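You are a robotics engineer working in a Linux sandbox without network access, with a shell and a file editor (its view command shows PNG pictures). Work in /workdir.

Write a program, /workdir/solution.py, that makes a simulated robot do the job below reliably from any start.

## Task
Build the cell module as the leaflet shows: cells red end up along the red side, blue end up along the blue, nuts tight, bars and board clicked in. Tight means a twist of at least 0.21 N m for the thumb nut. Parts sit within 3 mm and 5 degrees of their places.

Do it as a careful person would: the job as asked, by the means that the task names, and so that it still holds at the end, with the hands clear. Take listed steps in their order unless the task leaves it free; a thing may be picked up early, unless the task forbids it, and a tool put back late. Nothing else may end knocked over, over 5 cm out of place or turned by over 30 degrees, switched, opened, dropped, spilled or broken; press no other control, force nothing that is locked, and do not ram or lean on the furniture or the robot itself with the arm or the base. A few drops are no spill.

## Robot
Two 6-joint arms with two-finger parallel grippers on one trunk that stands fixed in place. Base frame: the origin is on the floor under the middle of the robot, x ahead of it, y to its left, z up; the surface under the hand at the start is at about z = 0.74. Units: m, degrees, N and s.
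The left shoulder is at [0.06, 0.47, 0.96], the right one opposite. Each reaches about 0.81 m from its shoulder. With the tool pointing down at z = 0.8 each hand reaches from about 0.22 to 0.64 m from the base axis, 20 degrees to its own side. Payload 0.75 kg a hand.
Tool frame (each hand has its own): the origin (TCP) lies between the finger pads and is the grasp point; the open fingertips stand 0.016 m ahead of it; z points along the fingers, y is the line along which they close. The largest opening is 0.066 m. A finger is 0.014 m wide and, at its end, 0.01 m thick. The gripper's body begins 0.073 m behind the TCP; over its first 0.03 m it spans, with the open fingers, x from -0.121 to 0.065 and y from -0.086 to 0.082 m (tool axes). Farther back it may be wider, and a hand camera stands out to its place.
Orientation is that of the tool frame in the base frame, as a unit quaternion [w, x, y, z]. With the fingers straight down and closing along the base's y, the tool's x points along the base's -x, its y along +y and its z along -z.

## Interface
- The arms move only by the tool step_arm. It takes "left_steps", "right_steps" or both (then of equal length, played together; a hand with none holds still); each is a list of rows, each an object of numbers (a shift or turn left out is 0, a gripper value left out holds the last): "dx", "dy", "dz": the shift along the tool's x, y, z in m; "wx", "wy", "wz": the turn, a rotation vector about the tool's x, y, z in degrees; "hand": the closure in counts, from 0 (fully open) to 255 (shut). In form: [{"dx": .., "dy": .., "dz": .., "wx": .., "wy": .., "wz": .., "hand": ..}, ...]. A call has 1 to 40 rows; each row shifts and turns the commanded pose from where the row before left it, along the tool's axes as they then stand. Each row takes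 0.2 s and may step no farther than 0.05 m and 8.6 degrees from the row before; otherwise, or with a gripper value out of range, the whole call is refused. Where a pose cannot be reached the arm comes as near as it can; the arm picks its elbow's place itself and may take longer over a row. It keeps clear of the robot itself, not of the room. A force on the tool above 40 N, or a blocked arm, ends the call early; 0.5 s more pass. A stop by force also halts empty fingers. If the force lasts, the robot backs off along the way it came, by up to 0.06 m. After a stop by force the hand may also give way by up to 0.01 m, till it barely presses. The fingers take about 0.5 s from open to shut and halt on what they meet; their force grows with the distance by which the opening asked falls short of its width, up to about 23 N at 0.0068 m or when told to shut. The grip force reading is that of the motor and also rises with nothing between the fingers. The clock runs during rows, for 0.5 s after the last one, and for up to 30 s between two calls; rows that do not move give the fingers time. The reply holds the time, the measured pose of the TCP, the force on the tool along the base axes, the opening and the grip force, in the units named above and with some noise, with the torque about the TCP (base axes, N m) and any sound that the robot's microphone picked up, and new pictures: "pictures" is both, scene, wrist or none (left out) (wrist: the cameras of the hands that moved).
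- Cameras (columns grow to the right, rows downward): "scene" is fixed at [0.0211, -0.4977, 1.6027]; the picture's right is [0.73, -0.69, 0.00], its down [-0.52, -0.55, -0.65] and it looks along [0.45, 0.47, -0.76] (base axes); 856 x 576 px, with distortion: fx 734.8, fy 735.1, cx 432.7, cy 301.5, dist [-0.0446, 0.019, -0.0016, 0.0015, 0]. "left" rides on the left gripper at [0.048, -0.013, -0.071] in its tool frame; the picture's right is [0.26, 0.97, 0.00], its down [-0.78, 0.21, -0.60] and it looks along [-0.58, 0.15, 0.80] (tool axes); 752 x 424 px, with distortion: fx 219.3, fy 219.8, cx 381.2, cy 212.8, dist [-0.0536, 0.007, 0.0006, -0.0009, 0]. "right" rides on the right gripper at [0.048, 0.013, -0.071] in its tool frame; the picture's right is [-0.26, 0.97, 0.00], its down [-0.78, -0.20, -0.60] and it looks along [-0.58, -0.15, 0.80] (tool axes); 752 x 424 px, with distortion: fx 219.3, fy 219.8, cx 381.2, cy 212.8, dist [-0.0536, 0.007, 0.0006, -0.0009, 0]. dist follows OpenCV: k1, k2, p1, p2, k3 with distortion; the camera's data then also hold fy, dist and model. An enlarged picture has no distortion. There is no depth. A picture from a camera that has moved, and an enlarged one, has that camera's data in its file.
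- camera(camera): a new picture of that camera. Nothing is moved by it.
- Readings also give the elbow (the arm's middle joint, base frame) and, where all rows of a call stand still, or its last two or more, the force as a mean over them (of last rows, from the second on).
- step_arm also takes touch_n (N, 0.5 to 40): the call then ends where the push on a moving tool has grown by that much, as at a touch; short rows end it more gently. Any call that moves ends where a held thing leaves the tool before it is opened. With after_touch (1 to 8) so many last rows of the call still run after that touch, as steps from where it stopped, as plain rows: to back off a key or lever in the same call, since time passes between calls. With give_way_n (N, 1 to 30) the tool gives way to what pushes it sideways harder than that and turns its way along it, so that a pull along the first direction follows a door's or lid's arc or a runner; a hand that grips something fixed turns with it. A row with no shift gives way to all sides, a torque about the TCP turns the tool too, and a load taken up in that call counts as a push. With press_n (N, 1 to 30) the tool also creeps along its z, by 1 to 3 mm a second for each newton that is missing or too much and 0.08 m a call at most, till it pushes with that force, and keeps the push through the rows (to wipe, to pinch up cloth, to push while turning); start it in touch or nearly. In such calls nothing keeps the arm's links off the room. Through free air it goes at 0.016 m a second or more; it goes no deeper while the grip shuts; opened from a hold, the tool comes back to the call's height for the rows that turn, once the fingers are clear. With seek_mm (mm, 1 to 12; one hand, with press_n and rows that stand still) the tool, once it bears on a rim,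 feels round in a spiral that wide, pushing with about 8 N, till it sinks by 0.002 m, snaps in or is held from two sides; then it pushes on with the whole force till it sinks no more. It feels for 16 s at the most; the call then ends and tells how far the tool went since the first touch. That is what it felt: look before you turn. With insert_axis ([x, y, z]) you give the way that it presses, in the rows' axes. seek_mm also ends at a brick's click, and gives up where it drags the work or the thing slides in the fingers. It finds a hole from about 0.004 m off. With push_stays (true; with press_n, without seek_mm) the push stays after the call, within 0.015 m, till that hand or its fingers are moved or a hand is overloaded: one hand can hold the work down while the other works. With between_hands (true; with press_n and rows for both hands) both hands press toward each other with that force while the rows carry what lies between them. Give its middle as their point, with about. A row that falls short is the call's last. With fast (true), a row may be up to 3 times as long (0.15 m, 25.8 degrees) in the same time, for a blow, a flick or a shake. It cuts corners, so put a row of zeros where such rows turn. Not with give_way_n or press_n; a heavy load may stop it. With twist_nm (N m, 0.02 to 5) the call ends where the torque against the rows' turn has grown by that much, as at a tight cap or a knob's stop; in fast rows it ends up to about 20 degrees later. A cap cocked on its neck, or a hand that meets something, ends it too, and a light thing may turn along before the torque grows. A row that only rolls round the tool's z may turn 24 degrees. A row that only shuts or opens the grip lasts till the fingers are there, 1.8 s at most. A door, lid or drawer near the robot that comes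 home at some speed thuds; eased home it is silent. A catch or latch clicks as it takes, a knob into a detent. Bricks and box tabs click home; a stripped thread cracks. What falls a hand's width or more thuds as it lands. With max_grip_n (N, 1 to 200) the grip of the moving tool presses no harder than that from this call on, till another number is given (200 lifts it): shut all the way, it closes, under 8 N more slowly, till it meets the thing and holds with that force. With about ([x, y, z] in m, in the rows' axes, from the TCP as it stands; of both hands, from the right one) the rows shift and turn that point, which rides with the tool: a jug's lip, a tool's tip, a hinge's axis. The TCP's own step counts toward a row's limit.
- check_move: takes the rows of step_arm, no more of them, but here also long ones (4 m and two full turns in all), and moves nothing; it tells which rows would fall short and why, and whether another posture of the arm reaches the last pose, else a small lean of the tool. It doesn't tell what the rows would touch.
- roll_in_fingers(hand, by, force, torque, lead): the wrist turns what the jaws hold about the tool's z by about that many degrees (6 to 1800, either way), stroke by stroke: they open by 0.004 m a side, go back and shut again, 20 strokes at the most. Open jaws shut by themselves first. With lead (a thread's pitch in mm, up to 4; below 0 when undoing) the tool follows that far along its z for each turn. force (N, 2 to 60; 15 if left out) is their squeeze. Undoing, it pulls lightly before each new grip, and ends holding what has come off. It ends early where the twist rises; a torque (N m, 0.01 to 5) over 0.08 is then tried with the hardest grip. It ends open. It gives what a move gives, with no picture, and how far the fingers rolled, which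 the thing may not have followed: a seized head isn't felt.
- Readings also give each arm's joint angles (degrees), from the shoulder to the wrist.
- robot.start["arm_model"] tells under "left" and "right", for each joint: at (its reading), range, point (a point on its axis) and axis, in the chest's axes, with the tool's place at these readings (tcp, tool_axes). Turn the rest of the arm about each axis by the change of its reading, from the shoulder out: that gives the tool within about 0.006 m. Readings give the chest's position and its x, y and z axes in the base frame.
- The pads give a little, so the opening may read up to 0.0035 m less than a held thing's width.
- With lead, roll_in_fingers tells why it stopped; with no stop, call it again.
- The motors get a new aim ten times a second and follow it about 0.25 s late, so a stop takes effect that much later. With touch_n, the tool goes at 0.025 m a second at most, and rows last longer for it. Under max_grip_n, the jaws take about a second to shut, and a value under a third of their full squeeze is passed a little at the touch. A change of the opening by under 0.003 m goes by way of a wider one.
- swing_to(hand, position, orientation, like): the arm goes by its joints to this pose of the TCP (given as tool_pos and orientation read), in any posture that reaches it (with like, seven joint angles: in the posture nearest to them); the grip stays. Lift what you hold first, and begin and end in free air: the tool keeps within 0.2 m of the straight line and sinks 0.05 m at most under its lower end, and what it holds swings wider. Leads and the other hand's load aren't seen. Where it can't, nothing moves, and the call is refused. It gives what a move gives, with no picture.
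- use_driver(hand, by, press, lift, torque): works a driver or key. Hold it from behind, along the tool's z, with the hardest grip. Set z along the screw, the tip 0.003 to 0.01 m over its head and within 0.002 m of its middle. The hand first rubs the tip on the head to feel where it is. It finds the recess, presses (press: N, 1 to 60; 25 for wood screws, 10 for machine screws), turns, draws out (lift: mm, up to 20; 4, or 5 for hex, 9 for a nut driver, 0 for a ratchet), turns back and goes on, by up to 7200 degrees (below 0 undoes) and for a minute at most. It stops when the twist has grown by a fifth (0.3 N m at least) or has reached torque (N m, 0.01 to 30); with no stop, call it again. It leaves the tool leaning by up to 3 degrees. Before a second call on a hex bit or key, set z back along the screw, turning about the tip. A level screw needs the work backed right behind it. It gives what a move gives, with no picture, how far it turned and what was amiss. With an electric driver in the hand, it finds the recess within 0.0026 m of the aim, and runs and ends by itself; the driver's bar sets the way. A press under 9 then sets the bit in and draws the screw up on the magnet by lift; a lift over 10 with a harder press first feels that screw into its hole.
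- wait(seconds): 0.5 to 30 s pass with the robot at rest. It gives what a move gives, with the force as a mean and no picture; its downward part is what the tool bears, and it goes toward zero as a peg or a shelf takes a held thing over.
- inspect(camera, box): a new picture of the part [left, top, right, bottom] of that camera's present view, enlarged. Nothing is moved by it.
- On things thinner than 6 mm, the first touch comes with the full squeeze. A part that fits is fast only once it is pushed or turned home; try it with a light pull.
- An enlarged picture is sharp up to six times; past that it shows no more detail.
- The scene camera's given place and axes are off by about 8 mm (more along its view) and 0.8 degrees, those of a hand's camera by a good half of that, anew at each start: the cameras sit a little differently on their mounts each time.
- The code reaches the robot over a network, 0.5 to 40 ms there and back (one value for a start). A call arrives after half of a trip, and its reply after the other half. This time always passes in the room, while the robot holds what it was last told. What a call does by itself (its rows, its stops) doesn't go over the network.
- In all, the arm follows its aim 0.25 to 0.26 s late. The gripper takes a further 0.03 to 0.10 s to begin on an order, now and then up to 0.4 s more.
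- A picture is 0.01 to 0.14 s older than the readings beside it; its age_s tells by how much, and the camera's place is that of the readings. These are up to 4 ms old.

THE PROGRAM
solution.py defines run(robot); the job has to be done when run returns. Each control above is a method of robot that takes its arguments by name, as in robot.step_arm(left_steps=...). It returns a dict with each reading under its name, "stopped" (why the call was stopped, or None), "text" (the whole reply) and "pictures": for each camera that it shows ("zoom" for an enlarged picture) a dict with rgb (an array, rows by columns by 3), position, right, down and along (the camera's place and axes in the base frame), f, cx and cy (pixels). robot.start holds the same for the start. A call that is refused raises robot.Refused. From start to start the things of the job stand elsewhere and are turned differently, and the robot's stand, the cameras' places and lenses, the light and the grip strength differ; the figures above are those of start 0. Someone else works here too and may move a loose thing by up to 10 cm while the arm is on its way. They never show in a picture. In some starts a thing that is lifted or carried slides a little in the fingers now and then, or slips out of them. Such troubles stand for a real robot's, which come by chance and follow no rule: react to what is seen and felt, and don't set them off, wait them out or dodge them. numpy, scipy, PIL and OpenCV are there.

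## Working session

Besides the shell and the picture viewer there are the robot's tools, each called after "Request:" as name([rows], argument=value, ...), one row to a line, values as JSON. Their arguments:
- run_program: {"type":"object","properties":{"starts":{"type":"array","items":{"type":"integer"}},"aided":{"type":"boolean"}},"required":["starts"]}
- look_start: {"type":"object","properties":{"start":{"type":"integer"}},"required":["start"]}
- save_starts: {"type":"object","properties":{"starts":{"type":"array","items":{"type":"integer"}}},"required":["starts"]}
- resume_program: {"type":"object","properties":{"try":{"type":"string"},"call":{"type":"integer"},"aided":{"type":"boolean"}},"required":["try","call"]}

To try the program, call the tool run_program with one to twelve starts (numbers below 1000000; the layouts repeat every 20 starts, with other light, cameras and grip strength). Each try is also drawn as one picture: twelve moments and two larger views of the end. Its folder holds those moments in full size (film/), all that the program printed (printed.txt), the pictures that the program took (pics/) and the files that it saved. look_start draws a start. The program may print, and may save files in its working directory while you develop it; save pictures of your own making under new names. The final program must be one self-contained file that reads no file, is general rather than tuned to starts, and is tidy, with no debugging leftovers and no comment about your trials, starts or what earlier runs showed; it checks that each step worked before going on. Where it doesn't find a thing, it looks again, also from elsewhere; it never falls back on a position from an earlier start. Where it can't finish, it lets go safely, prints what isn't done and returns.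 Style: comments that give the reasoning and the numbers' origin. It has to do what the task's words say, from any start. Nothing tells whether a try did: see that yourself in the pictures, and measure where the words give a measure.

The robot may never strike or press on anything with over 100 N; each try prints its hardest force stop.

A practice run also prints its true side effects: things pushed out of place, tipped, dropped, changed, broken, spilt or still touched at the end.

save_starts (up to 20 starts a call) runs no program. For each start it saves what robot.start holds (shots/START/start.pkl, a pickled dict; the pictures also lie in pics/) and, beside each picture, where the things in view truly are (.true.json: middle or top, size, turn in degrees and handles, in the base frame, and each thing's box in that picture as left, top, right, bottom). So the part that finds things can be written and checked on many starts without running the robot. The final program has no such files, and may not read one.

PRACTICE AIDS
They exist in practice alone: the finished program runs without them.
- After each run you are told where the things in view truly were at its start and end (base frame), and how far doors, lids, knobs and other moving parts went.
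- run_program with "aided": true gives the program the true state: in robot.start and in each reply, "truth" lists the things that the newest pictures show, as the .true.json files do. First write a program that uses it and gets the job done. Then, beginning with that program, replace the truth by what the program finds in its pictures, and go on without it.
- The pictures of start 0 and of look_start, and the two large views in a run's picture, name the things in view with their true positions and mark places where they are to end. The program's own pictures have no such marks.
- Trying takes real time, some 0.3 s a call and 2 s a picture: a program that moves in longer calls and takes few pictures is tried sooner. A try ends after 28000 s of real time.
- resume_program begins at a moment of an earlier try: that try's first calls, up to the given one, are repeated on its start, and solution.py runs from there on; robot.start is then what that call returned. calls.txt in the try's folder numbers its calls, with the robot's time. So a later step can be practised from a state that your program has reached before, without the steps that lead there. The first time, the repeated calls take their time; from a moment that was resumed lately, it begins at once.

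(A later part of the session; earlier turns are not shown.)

View /workdir/runs/034_start314/film.png

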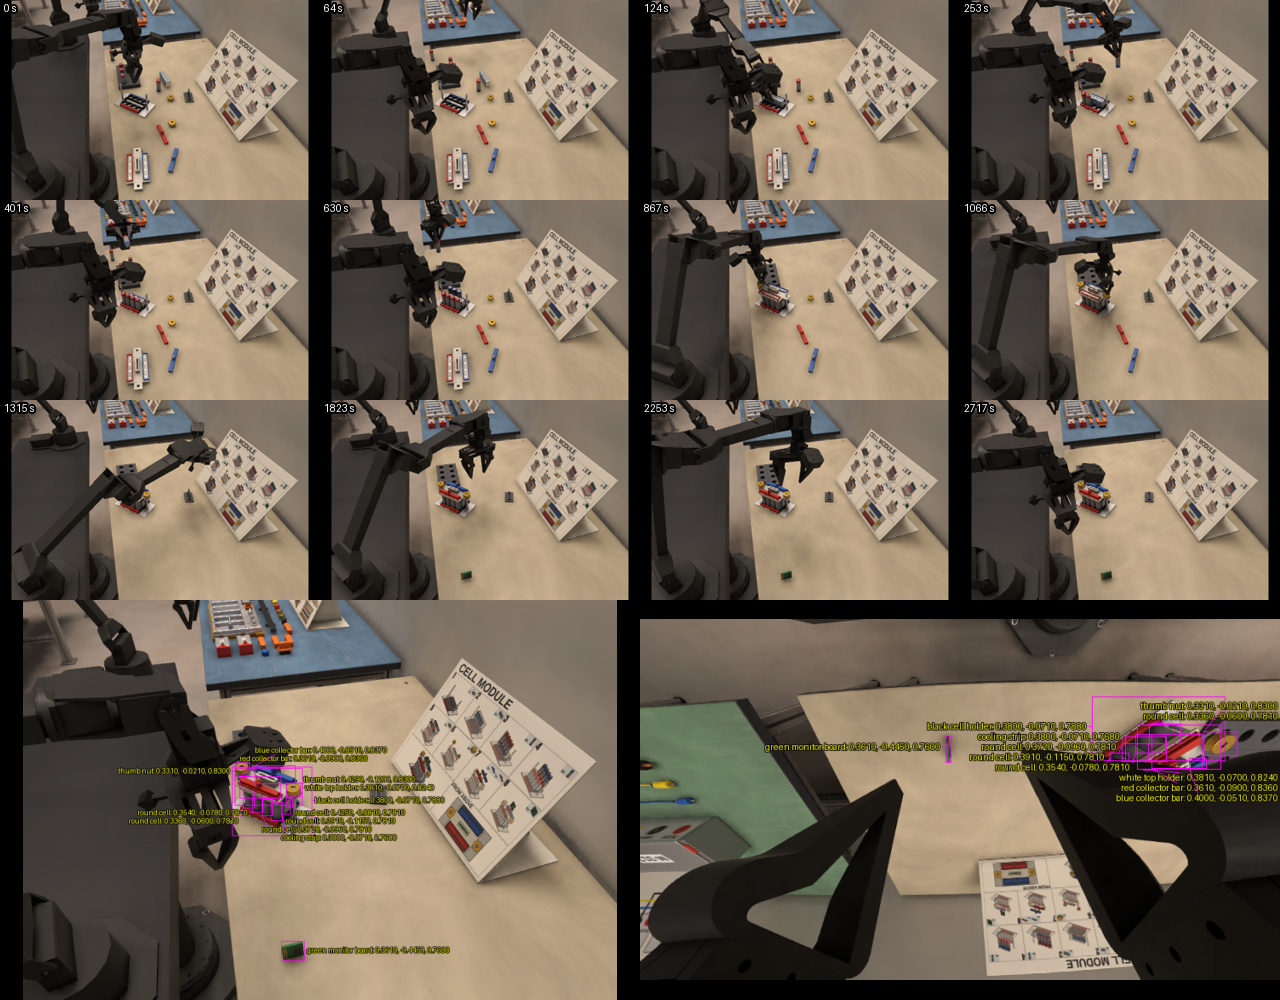

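```bash
cd /workdir && cat src/p9_job.py
```

```text
# ---------------------------------------------------------------- the job

# Spots on a hand's own side (x, y), with the camera's distance and the hand's roll for each. The first
# set covers the work area; the second looks behind things and out to the table's edges.
SURVEY = ((0.37, 0.04, 0.36, 0), (0.6, 0.04, 0.36, 30), (0.57, 0.33, 0.35, -45), (0.38, 0.33, 0.36, -100),
          (0.28, 0.14, 0.3, -60), (0.45, 0.14, 0.3, 80))
FARTHER = ((0.3, 0.5, 0.34, 0), (0.55, 0.52, 0.34, 40), (0.7, 0.3, 0.32, 0), (0.68, 0.1, 0.3, -50),
           (0.5, 0.0, 0.28, -90), (0.5, 0.25, 0.28, 100))
# In mm: the top's upper face over the table, the height over it at which a nut meets the thread, and its pitch.
DECK, THREAD, LEAD = 80.9, 8, 1.25
# A stroke of three quarters of a turn: the jaws then shut across any offset that the last stroke
# had along them, so the nut stays on the wrist's axis and the module isn't walked over the table.
STROKE = 270 * DEG
# In N m. The task asks for 0.21 at the nut, and the wrist's reading includes up to 0.15 of friction.
# A weak grip may slip on the nut before TIGHT is read; a reading that stays over FIRM then has to do.
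TIGHT, FIRM = 0.4, 0.3
# The parts that click in, and where they are pressed.
CLICKING = {"red bar": "bar's back", "blue bar": "bar's back", "board": "board's edge"}


class Seat:
    """A part's place in the module: its pose on the holder, how far below its rim that lies (both
    given in mm), and the push in N that takes it home."""

    def __init__(self, kind, place, depth, force, rest=np.eye(4)):
        self.kind, self.local, self.rest = kind, shift(*np.array(place) * MM) @ rest, rest
        self.depth, self.force, self.part = depth * MM, force, None


def leaflet_steps():
    """The leaflet's steps, in order; the seats within one step may be filled in any order. Places and
    depths follow from the shapes. Most parts drop in and need only a touch; those with a catch get half
    the grip's 23 N, since more would swing them between the pads."""
    return {
        "cooling strip": [Seat("strip", (0, 0, 6), 14, 4)],
        "cells, red end up": [Seat("cell", (x, -SOCKETS_Y, 6), 14, 4) for x in SOCKETS_X],
        "cells, blue end up": [Seat("cell", (x, SOCKETS_Y, 6), 14, 4, FLIP) for x in SOCKETS_X],
        "top holder": [Seat("top", (0, 0, 68), 21, 6)],
        "nuts": [Seat("nut", (s * STUDS_X, 0, DECK + THREAD), 7.5, 4) for s in SIDES],
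        "bars": [Seat("red bar", (0, -FRAMES_Y, DECK), 4.8, 12), Seat("blue bar", (0, FRAMES_Y, DECK), 4.8, 12)],
        "board": [Seat("board", (0, 0, 89), 10, 12)],
    }


class Job:
    def __init__(self, robot):
        self.robot, self.world, self.steps = robot, Map(), leaflet_steps()
        self.arms = [Arm(robot, self.world, side) for side in ("left", "right")]
        self.arms[0].other, self.arms[1].other = self.arms[::-1]
        self.to_do, self.shunned, self.missing, self.brink = list(self.steps), [], 0, 0

    @property
    def holder(self):
        if self.world.lacks("holder"):
            raise Trouble("the black holder isn't to be seen")
        return self.world.parts("holder")[0]

    def loose(self, kind):
        return [part for part in self.world.parts(kind) if part.parent is None]

    def filled(self, kinds):
        return [seat for step in self.steps.values() for seat in step if seat.part and seat.kind in kinds]

    def snaps(self):
        return sum(arm.snaps for arm in self.arms)

    def note(self, *words):
        pass

    def show(self, view):
        pass

    # ------------------------------------------------------------ looking

    def look(self, arm):
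        view = arm.view()
        self.world.study(view)
        return view

    def look_at(self, arm, spot, distance, roll):
        """Bring a camera over a spot on the table, if the arm can. Returns whether it did."""
        tool = arm.viewpoint(np.array([*spot[:2], TABLE]), distance, roll * arm.outward * DEG)
        if tool is None or clearance(Solid(hand_shape(66), tool), self.world.parts("leaflet")) < 0.01:
            return False
        arm.travel(tool, 0, hand=None if arm.held else WIDEST)
        return True

    def nearest_arm(self, spot):
        return self.arms[int(spot[1] < 0)]

    def survey(self):
        """Each hand maps its half of the table, which also calibrates its arm and camera."""
        for arm in self.arms[::-1]:
            for n, (x, y, distance, roll) in enumerate(SURVEY):
                if self.look_at(arm, (x, arm.outward * y), distance, roll):
                    view = arm.view()
                    if n in (0, 3):
                        arm.find_mount(view)
                    self.world.study(view)
        # What only one picture has shown may be a look-alike, such as a part that is printed on the leaflet.
        for part in self.world.parts():
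            arm = self.nearest_arm(part.middle)
            for roll in (0, 70):
                if part.kind in CARRIED and part.sightings < 2 and self.look_at(arm, part.middle, 0.33, roll):
                    self.look(arm)
            if part.kind in CARRIED and part.sightings < 2 and part in self.world.parts():
                self.note("phantom", part.kind, part.middle)
                self.world.remove(part)
        # The table's near edge differs with the robot's stand. Parts are laid out some 0.05 m from it,
        # so nothing is put more than 0.02 m nearer than the nearest of them.
        self.brink = min((part.middle[0] for part in self.world.parts()), default=0) - 0.02

    def lacking(self):
        return sum(self.world.lacks(kind) for kind in SHAPES if kind != "leaflet")

    def search(self):
        """Look for what the map lacks: first where it was last known to be, then all over the table."""
        clues = [part.middle for part in self.world.lost[::-1] if self.world.lacks(part.kind)][:3]
        views = [(self.nearest_arm(spot), spot, 0.33, roll) for roll in (0, 80, -80) for spot in clues]
        arms = self.arms if clues and clues[0][1] > 0 else self.arms[::-1]
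        for places in (SURVEY, FARTHER):
            views += [(arm, (x, arm.outward * y), distance, roll) for arm in arms for x, y, distance, roll in places]
        self.world.lost, examined = [], []
        for arm, spot, distance, roll in views:
            if self.lacking() and self.look_at(arm, spot, distance, roll):
                view = self.look(arm)
                for kind in filter(self.world.lacks, CARRIED):
                    self.examine(view, kind, examined)
        self.missing = self.lacking()
        self.note("searched", [kind for kind in SHAPES if self.world.lacks(kind)])

    def examine(self, view, kind, examined):
        """One picture can't tell how a fallen part lies, so what looks like one is viewed from three
        sides, each some 22 degrees off the upright."""
        # A true fit scores some 1.8 out of 2, and less while part of it is hidden; a look-alike stays near 1.
        score, where, _ = self.world.best_guess([view], kind)
        if score < 1.15:
            return
        spot = apply(where, SHAPES[kind].middle)
        if sum(norm(spot - other) < 0.04 for other in examined) > 1:
            return
        examined.append(spot)
        arm, views = self.nearest_arm(spot), [view]
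        ahead = rz(np.arctan2(*(spot - arm.shoulder)[1::-1]))
        for offset, roll in (((-0.02, 0.11, 0), 0), ((-0.02, -0.11, 0), 0), ((-0.1, 0, 0), 75)):
            if self.look_at(arm, spot + ahead @ offset, 0.28, roll):
                views.append(self.look(arm))
        score, where, doubt = self.world.best_guess(views[-3:], kind, spot)
        if score > 1.45 and self.world.lacks(kind):
            self.world.enter(views[-1], kind, where, doubt / 9)
            self.world.tumbled.add(kind)
            self.note("recognised", kind, score)

    def watch(self, arm):
        """Look at the held part and at what lies under it on the table. Returns the view."""
        view = self.look(arm)
        if self.world.verdicts.get(arm.held) != THERE:
            self.find_held(view, arm)
        return view

    def find_held(self, view, arm):
        """A held part that doesn't show where it was has slid or swung in the fingers, so it is sought
        farther afield. Returns whether it was found."""
        doubt = self.world.doubt.copy()
        for slide, pivot in ((5 * MM, 10 * DEG), (9 * MM, 30 * DEG)):
            self.loosen_held(arm, slide, pivot)
            if self.world.locate(view, arm.held, strict=True) == THERE:
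                self.world.verdicts[arm.held] = THERE
                self.note("slid", gap(arm.held.local, inv(arm.grasp.local)))
                return True
            self.world.doubt = doubt.copy()
        self.note("held part not found")
        return False

    def spot_held(self, looker, holder):
        """Look at a held part up in the air, with either hand's camera. Returns whether it showed."""
        view = looker.view()
        found = self.world.locate(view, holder.held) == THERE
        found = found or holder.held.kind == "cell" and self.find_held(view, holder)
        self.show(view)
        return found

    def check_module(self, arm):
        """If the last picture didn't show the module where the map has it, find it anew from above."""
        bodies = [self.holder] + [seat.part for seat in self.filled(["top"])]
        verdicts = [self.world.verdicts.get(part, UNSEEN) for part in bodies]
        members = [part for part, verdict in self.world.verdicts.items() if verdict == THERE and part.parent in bodies]
        if THERE in verdicts or max(verdicts) == UNSEEN or len(members) > 2 * (GONE in verdicts):
            return
        for slide, roll in itertools.product((0.008, 0.025, 0.06), (0, 70)):
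            if self.look_at(arm, self.holder.middle, 0.36, roll) and self.world.seek(arm.view(), bodies[-1], slide):
                self.look(arm)
                break
        raise Trouble("the module wasn't where it had been seen")

    # ------------------------------------------------------------ taking and leaving

    def approach(self, arm, part, way, opening):
        """Look at a part before the hand comes nearer: it may have been moved, or another put beside it."""
        self.look(arm)
        if part not in self.world.parts():
            raise Trouble(f"the {part.kind} was no longer where it had been seen")
        if not clearance(Solid(hand_shape(round(opening / MM) - 4), part.pose @ way), self.world.solids(but=[part])):
            raise Trouble(f"there was no room for the fingers beside the {part.kind}")

    def take(self, arm, part, station, grasp):
        """Come down in stages, aiming anew from 0.11 m, where the camera sees the part with its neighbours,
        and from 0.036 m, where the fingertips are still above it."""
        tool = station.best(arm, grasp)[1]
        opening, way = grasp.opening(tool, station.where, True), inv(part.pose) @ tool
        arm.travel(tool, 0.11, hand=WIDEST)
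        self.approach(arm, part, way, opening)
        arm.descend(part.pose @ way, 0.036, 0.11, hand=opening)
        self.approach(arm, part, way, opening)
        arm.descend(part.pose @ way, 0.008, 0.036, pace=0.008)
        arm.descend(part.pose @ way, 0, 0.008, pace=0.004)
        if norm(gap(arm.tool.pose, part.pose @ way)[:3]) > 3 * MM:
            arm.glide(part.pose @ way, pace=0.004)
        try:
            self.close_on(arm, part, grasp, opening)
        except Trouble:
            self.lose(part)
            raise
        arm.descend(arm.tool.pose, 0.03, 0, pace=0.008)
        self.watch(arm)

    def close_on(self, arm, part, grasp, opening):
        """The jaws centre the part and square it up; along the pads it stays where it was."""
        ideal, pinch = inv(grasp.local), shift(*grasp.pinch)
        off = min((gap(inv(arm.tool.pose) @ part.pose @ same @ pinch, ideal @ pinch) for same in alike(part.kind)),
                  key=norm)
        arm.grip(0)
        self.note("took", part.kind, off, arm.opening)
        if not arm.grips(grasp.width):
            arm.grip(opening)
            raise Trouble(f"the {part.kind} wasn't between the fingers")
        arm.held, arm.grasp, arm.fumbled = part, grasp, False
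        self.world.tumbled.discard(part.kind)
        local = nudged(ideal @ pinch, off * (1, 0, 1, 0, 1, 0)) @ inv(pinch)
        self.world.attach(part, arm.tool, local, np.zeros((6, 6)))
        self.loosen_held(arm, 1.2 * MM, 2.5 * DEG)

    def loosen_held(self, arm, slide, pivot):
        """A held part can slide along the pads and pivot between them; it gives little in other ways."""
        lever = carry(arm.held.local[:3, 3] - PINCH)
        twist = 0.8 if arm.held.kind.endswith("bar") else 0.15
        doubt = spread(slide, 0.15 * slide, slide, 0.15 * pivot, pivot, twist * pivot)
        self.world.loosen(arm.held, lever @ doubt @ lever.T)

    def let_go(self, arm, parent, where, doubt):
        """Leave the held part at a pose in the parent's frame."""
        arm.relax()
        part, arm.held = arm.held, None
        arm.grip(arm.grasp.width + 5.5 * MM)
        self.world.attach(part, parent, where, doubt)
        return part

    def set_down(self, arm, station):
        """Stand the held part on the table, if the camera shows that spot to be bare."""
        part = arm.held
        where = station.best(arm, arm.grasp)[1] @ part.local
        arm.travel(where @ inv(part.local), 0.075)
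        self.loosen_held(arm, MM, 2 * DEG)
        if not self.world.bare(self.watch(arm), Solid(part.shape, where)):
            self.shunned.append(where[:3, 3])
            raise Trouble(f"something lay where the {part.kind} was to be put down")
        arm.descend(where @ inv(part.local), 6 * MM, 0.075)
        arm.sink(where @ inv(part.local), 2)
        where[:2, 3] += (part.middle - apply(where, part.shape.middle))[:2]
        self.let_go(arm, None, where, flat_doubt(2 * MM, 2 * DEG))
        arm.descend(arm.tool.pose, 0.035, 0, pace=0.008)
        self.look(arm)

    def clear_away(self, part):
        """Take up a part in any way at all, to put it where there is more room and reach."""
        source = Station(part.kind, part.pose, self.world.solids(but=[part]), picking=True)
        cost, arm, grasp = choose(self.arms, [source])
        self.shunned.append(part.middle)
        self.note("clear", part.kind, cost, part.middle)
        if cost < np.inf:
            return self.take(arm, part, source, grasp)
        try:
            self.rake(part)
        finally:
            if part in self.world.parts():
                self.lose(part)

    def rakings(self, part):
        """Costs and moves by which a part can be pushed over the table, to more room and nearer an arm."""
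        others = self.world.solids(but=[part])
        room = min(clearance(part, others), 3 * MM)
        for angle in np.arange(0, 360, 20) * DEG:
            rooms = []
            for move in np.outer((0.02, 0.04, 0.06, 0.08), rz(angle)[:, 0]):
< truncated lines 297-524 >
...f:
            raise Trouble("no hand can stand upright over a nut")

        def over(spot, wrist):
            # 3 mm higher than on the table, so that the fingertips clear the bars' frames.
            tool = shift(*spot[:2], nut.pose[2, 3] + 3 * MM) @ grasp.local
            return tool @ pose(rz(wrist - arm.solve(tool)[5]))

        # The camera tells the nut's height best with the top in the same picture.
        inward = self.holder.pose @ seat.local @ pose(rz(np.pi * (seat.local[0, 3] > 0))) @ grasp.local
        inward, opening = np.clip(arm.solve(inward)[5], -STROKE / 2, STROKE / 2), grasp.width + 0.012
        arm.travel(over(nut.middle, inward), 0.04, hand=opening)
        self.look(arm)
        self.check_module(arm)
        arm.descend(over(nut.middle, inward), 0.012, 0.04, pace=0.008)
        # The 8 mm of thread take nine strokes; the others are for those that slip.
        anchor, twists = None, []
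        for _ in range(16):
            self.look(arm)
            self.note("slack", self.slack(nut) / MM, self.holder.pose[:3, 3], yaw_of(self.holder.pose) / DEG)
            if leave is not None and self.slack(nut) < leave:
                return
            arm.roll(-STROKE / 2 - arm.chain.q[5], 22 * DEG)
            # The place of the first grip is surer than the camera, unless the module has crept since.
            spot = nut.middle
            if anchor is not None:
                spot += np.clip((arm.chain.tool_at(anchor) @ arm.tool.local)[:3, 3] - spot, -1.2 * MM, 1.2 * MM)
            base = over(spot, -STROKE / 2)
            arm.descend(base, 0, arm.height_over(base), pace=0.004)
            arm.grip(0)
            anchor = arm.chain.q if anchor is None else anchor
            self.note("grip", arm.opening, gap(arm.tool.pose, base))
            if not arm.grips(grasp.width):
                arm.grip(opening)
                raise Trouble("the nut wasn't between the fingers")
            begin = arm.chain.q[5]
            tight = self.stroke(arm, base, self.slack(nut) < 2 * MM and leave is None, twists)
            nut.correct(np.r_[0, 0, -LEAD * MM * (arm.chain.q[5] - begin) / (2 * np.pi), 0, 0, 0])
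            self.world.loosen(nut, spread(0, 0, 0.5 * MM, 0, 0, 0))
            self.loosen_module(nut.pose[:3, 3], MM, (4 if tight else 1) * DEG)
            arm.relax()
            arm.grip(opening)
            arm.descend(arm.tool.pose, 0.013, 0, pace=0.006)
            arm.roll(inward - arm.chain.q[5], 22 * DEG)
            if tight:
                self.look(arm)
                self.note("done", self.slack(nut) / MM, self.holder.pose[:3, 3], yaw_of(self.holder.pose) / DEG)
                # The camera tells the slack to about a millimetre.
                if self.slack(nut) > 2 * MM:
                    raise Trouble("a nut jammed on its way down")
                print(f"A nut is tight; the wrist read {max(twists):.2f} N m.")
                return
        raise Trouble("a nut wouldn't run down")

    def stroke(self, arm, base, near, twists):
        """Turn the gripped nut by one stroke. While it runs free, that goes in one sweep, under a light push
        that starts the thread; after that in short steps, adding to the twists read. Returns whether it is tight."""
        if not near:
            arm.push(base, 3)
            if not arm.roll(STROKE, 15 * DEG, 0.15):
                return False
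        start = arm.tool.pose[:3, 3]
        while arm.chain.q[5] < STROKE / 2:
            arm.roll((8 if arm.twist() < 0.18 else 3) * DEG, 4.1 * DEG)
            self.note("  ", arm.chain.q[5] / DEG, arm.twist())
            twists.append(arm.twist())
            firm, moved = sum(twist > FIRM for twist in twists), arm.tool.pose[:3, 3] - start
            # Pads that slip on the nut sink towards the bars' frames, or walk off it sideways.
            slipped = moved[2] < -2.5 * MM or firm and norm(moved) > 4 * MM or arm.empty()
            if twists[-1] > TIGHT or firm > 30 or slipped:
                self.note("firm", firm, moved)
                return twists[-1] > TIGHT or firm > 2
        return False

    # ------------------------------------------------------------ routes

    def target(self, seat):
        solids = self.world.solids(but=[arm.held for arm in self.arms])
        return Station(seat.kind, self.holder.pose @ seat.local, solids, seat.depth + 0.012, seating=True)

    def spots(self, part, rest):
        """Stations in the middle of the table at which a part can be left with room all round it."""
        others, points = self.world.solids(but=[part]), apply(rest, part.shape.points)
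        along, across, _ = np.linspace(points.min(0), points.max(0), 4).T
        outline = np.array(list(itertools.product(along, across, [0.01])))
        places = np.array(list(itertools.product(np.arange(0.34, 0.57, 0.03), np.arange(-0.45, 0.46, 0.03), [TABLE])))
        places = places[places[:, 0] > self.brink]
        upright = part.kind in ROUND and abs(rest[2, 2]) > 0.9
        for yaw in [0] if upright else np.arange(0, 360 if part.kind == "top" else 180, 30) * DEG:
            covered = (places[:, None] + outline @ rz(yaw).T).reshape(-1, 3)
            room = np.min([solid.distance(covered) for solid in others]
                          + [norm((covered - spot)[:, :2], axis=1) for spot in self.shunned], 0)
            for place in places[room.reshape(len(places), -1).min(1) > 0.03]:
                yield Station(part.kind, pose(rz(yaw), place) @ rest, others)

    def by_way_of_table(self, part, seat, target, arms, before=(), only=None):
        """Cost, arm, grasp and first spot of the best way to the seat with a stop on the table, or else
        with two, for these arms and the stations that they serve first."""
        # The board can't stand by itself.
        spots = list(self.spots(part, seat.rest)) if part.kind != "board" else []
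        for station, arm, grasp in itertools.product(before, arms, grasps(part.kind)):
            station.best(arm, grasp)
        best = best_stop(arms, before, spots, target, only)
        for last in sorted(spots, key=lambda spot: least(self.arms, [spot, target]))[:12:4]:
            onward = choose(self.arms, [last, target])[0] + DETOUR
            if best[0] == np.inf and onward < np.inf:
                cost, *way = best_stop(arms, before, spots, last, only)
                best = (cost + onward, *way)
        return best

    def takings(self, giver, giving, target):
        """The grasps with which the other hand may take a part over, with the cost from there on, best first."""
        ideal, listed = choose(self.arms, [target])[0], []
        for grasp in grasps(target.kind):
            if (target.where @ grasp.local)[2, 2] < -0.8:
                by_table = np.inf if target.kind == "board" else ideal + DETOUR + 1
                listed.append((grasp.cost + min(target.best(giver.other, grasp)[0], by_table), grasp))
        return ((cost, grasp) for cost, grasp in sorted(listed, key=first) if cost < np.inf and passes(giving, grasp))

    def by_way_of_hands(self, source, target, giver):
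        """Cost, arm and grasp of the best way to take up a part that the other hand has to take over."""
        best, rest = (np.inf, None, None), choose(self.arms, [target])[0] + 2 * DETOUR
        for bound, _, grasp in sorted(choices([giver], [source], None), key=first):
            cost = grasp.cost + source.best(giver, grasp)[0] if bound + rest < best[0] else np.inf
            if cost + rest < best[0]:
                onward = next(self.takings(giver, grasp, target), [np.inf])[0]
                best = min(best, (cost + onward + 2 * DETOUR, giver, grasp), key=first)
        return best

    def obstacle(self, target):
        """A loose part that has fallen onto the module, or that keeps the hands from this seat."""
        loose = [part for kind in CARRIED for part in self.loose(kind)]
        for part in loose:
            if (np.abs(apply(inv(self.holder.pose), part.middle)[:2]) < (0.085, 0.045)).all():
                return part
        if choose(self.arms, [target])[0] == np.inf:
            return min(loose, key=lambda part: norm(part.middle - target.where[:3, 3]), default=None)

    def fetch(self, seat):
        """Take up the loose part that is the easiest to bring to this seat."""
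        if seat.kind == "nut":
            self.draw_near(seat)
        target = self.target(seat)
        if obstacle := self.obstacle(target):
            return self.clear_away(obstacle)
        sources = {part: Station(part.kind, part.pose, self.world.solids(but=[part]), picking=True)
                   for part in self.loose(seat.kind)}
        parts = sorted(sources, key=lambda part: least(self.arms, [sources[part]]))
        upness = {part: part.pose[:3, 2] @ target.where[:3, 2] for part in parts}
        nearest = sorted(parts, key=lambda part: least(self.arms, [sources[part], target]))
        routes = [choose(self.arms, [sources[part], target]) + (part,) for part in nearest[:3]]
        for n, part in enumerate([part for part in parts if upness[part] > 0.3][:3]):
            if min(map(first, routes)) > choose(self.arms, [target])[0] + DETOUR + 2 + 10 * n:
                routes.append(self.by_way_of_table(part, seat, target, self.arms, [sources[part]])[:3] + (part,))
        for part in [part for part in parts if upness[part] < 0.98][:3]:
            routes += [self.by_way_of_hands(sources[part], target, arm) + (part,) for arm in self.arms]
        cost, arm, grasp, part = min(routes, key=first, default=(np.inf, None, None, None))
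        if not parts:
            raise Trouble(f"no {seat.kind} is to be seen")
        if cost == np.inf:
            return self.clear_away(parts[0])
        self.note("fetch", seat.kind, arm.side, grasp.tilt, "cost", cost, part.middle)
        self.take(arm, part, sources[part], grasp)

    def deliver(self, arm, seat):
        """Bring the held part one leg nearer to its seat."""
        target, detour = self.target(seat), (np.inf,)
        if arm.fumbled:
            return self.lay_aside(arm, target)
        cost = choose([arm], [target], arm.grasp)[0]
        if cost > choose(self.arms, [target])[0] + DETOUR and (target.where @ arm.grasp.local)[2, 2] < -0.5:
            detour = self.by_way_of_table(arm.held, seat, target, [arm], only=arm.grasp)
        self.note("deliver", arm.side, arm.grasp.tilt, cost, detour[0])
        if detour[0] < cost:
            return self.set_down(arm, detour[3])
        if cost < np.inf:
            return self.insert(arm, seat, target)
        # A part that hangs badly is taken up afresh.
        for _, grasp in () if arm.slid() else self.takings(arm, arm.grasp, target):
            cost, offer, way = meeting(arm, grasp)
            if cost < np.inf:
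                return self.hand_over(arm, grasp, offer, way)
        self.lay_aside(arm, target)

    # ------------------------------------------------------------ the whole of it

    def recover(self):
        """After a trouble: forget what has fallen from a hand, and lift the hands clear."""
        for arm in self.arms:
            if arm.held:
                arm.grip(0)
                if arm.empty():
                    self.lose(arm.held)
                    arm.held = None
            arm.rise()

    def persist(self, action, *arguments, tries=5):
        """Do something, and after a trouble recover and do it again. A fit that breaks down on an odd
        picture counts as a trouble too, since the next picture will be another."""
        for attempt in range(tries):
            try:
                if attempt:
                    self.recover()
                return action(*arguments)
            except (Trouble, self.robot.Refused, ArithmeticError, LookupError, ValueError) as trouble:
                self.note("TROUBLE", trouble)
                print(f"Trouble: {trouble}.")
                last = trouble
                for arm in self.arms:
                    arm.mishaps.append(arm.tool.pose)
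        raise Trouble(str(last))

    def advance(self, seat):
        """Do the next leg of the way that brings a part to this seat."""
        for arm in self.arms:
            if arm.held:
                return self.deliver(arm, seat) if arm.held.kind == seat.kind else self.lay_aside(arm)
        self.missing = min(self.missing, self.lacking())
        if self.lacking() > self.missing or not self.loose(seat.kind):
            self.search()
        self.fetch(seat)

    def fill(self, seat):
        """A part takes five legs at the most; the others are for one that slips on the way."""
        for arm in self.arms:
            arm.mishaps.clear()
        for _ in range(20):
            if seat.part:
                return
            self.mark()
            self.persist(self.advance, seat)
        raise Trouble(f"the {seat.kind} didn't get to its seat")

    def mark(self):
        pass

    def click_in(self, seat):
        """Each of these parts has to have snapped once more than it has popped. While the count is
        short, they are pressed, the latest first and most often."""
        self.fill(seat)
        filled = self.filled(CLICKING)
        for suspect in ([seat] * 2 + filled[::-1]) * 3:
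            if self.snaps() < len(filled):
                self.mark()
                self.persist(self.press, suspect)
        if self.snaps() < len(filled):
            raise Trouble(f"the {seat.kind} wouldn't stay clicked in")

    def fasten(self, one, other):
        """One nut alone would tip the top up at the far stud, so the first is left a turn short till the
        second is tight. Tightening either adds to the load on both; the last pass proves it."""
        for seat, leave in ((one, 1.3 * MM), (other, None), (one, None), (other, None)):
            self.fill(seat)
            self.mark()
            self.persist(self.screw, seat, leave)

    def build(self):
        self.persist(self.survey)
        while self.to_do:
            seats = self.steps[self.to_do[0]]
            if seats[0].kind == "nut":
                self.fasten(*seats)
            for seat in seats:
                (self.click_in if seat.kind in CLICKING else self.fill)(seat)
            self.to_do.pop(0)

    def put_away(self):
        """Leave on the table whatever a hand still holds, and take both hands out of the way."""
        self.recover()
        for arm in self.arms:
            if arm.held:
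                self.lay_aside(arm)
        for arm in self.arms:
            arm.park()


def run(robot):
    """Whatever ends the building, the hands are emptied and taken clear, and the state of the job is told."""
    job = Job(robot)
    for stage in (job.build, functools.partial(job.persist, job.put_away)):
        try:
            stage()
        except Exception as trouble:
            print(f"Stopped: {trouble}.")
    print("Not done: " + "; ".join(job.to_do) + "." if job.to_do else "The module is built.")
```

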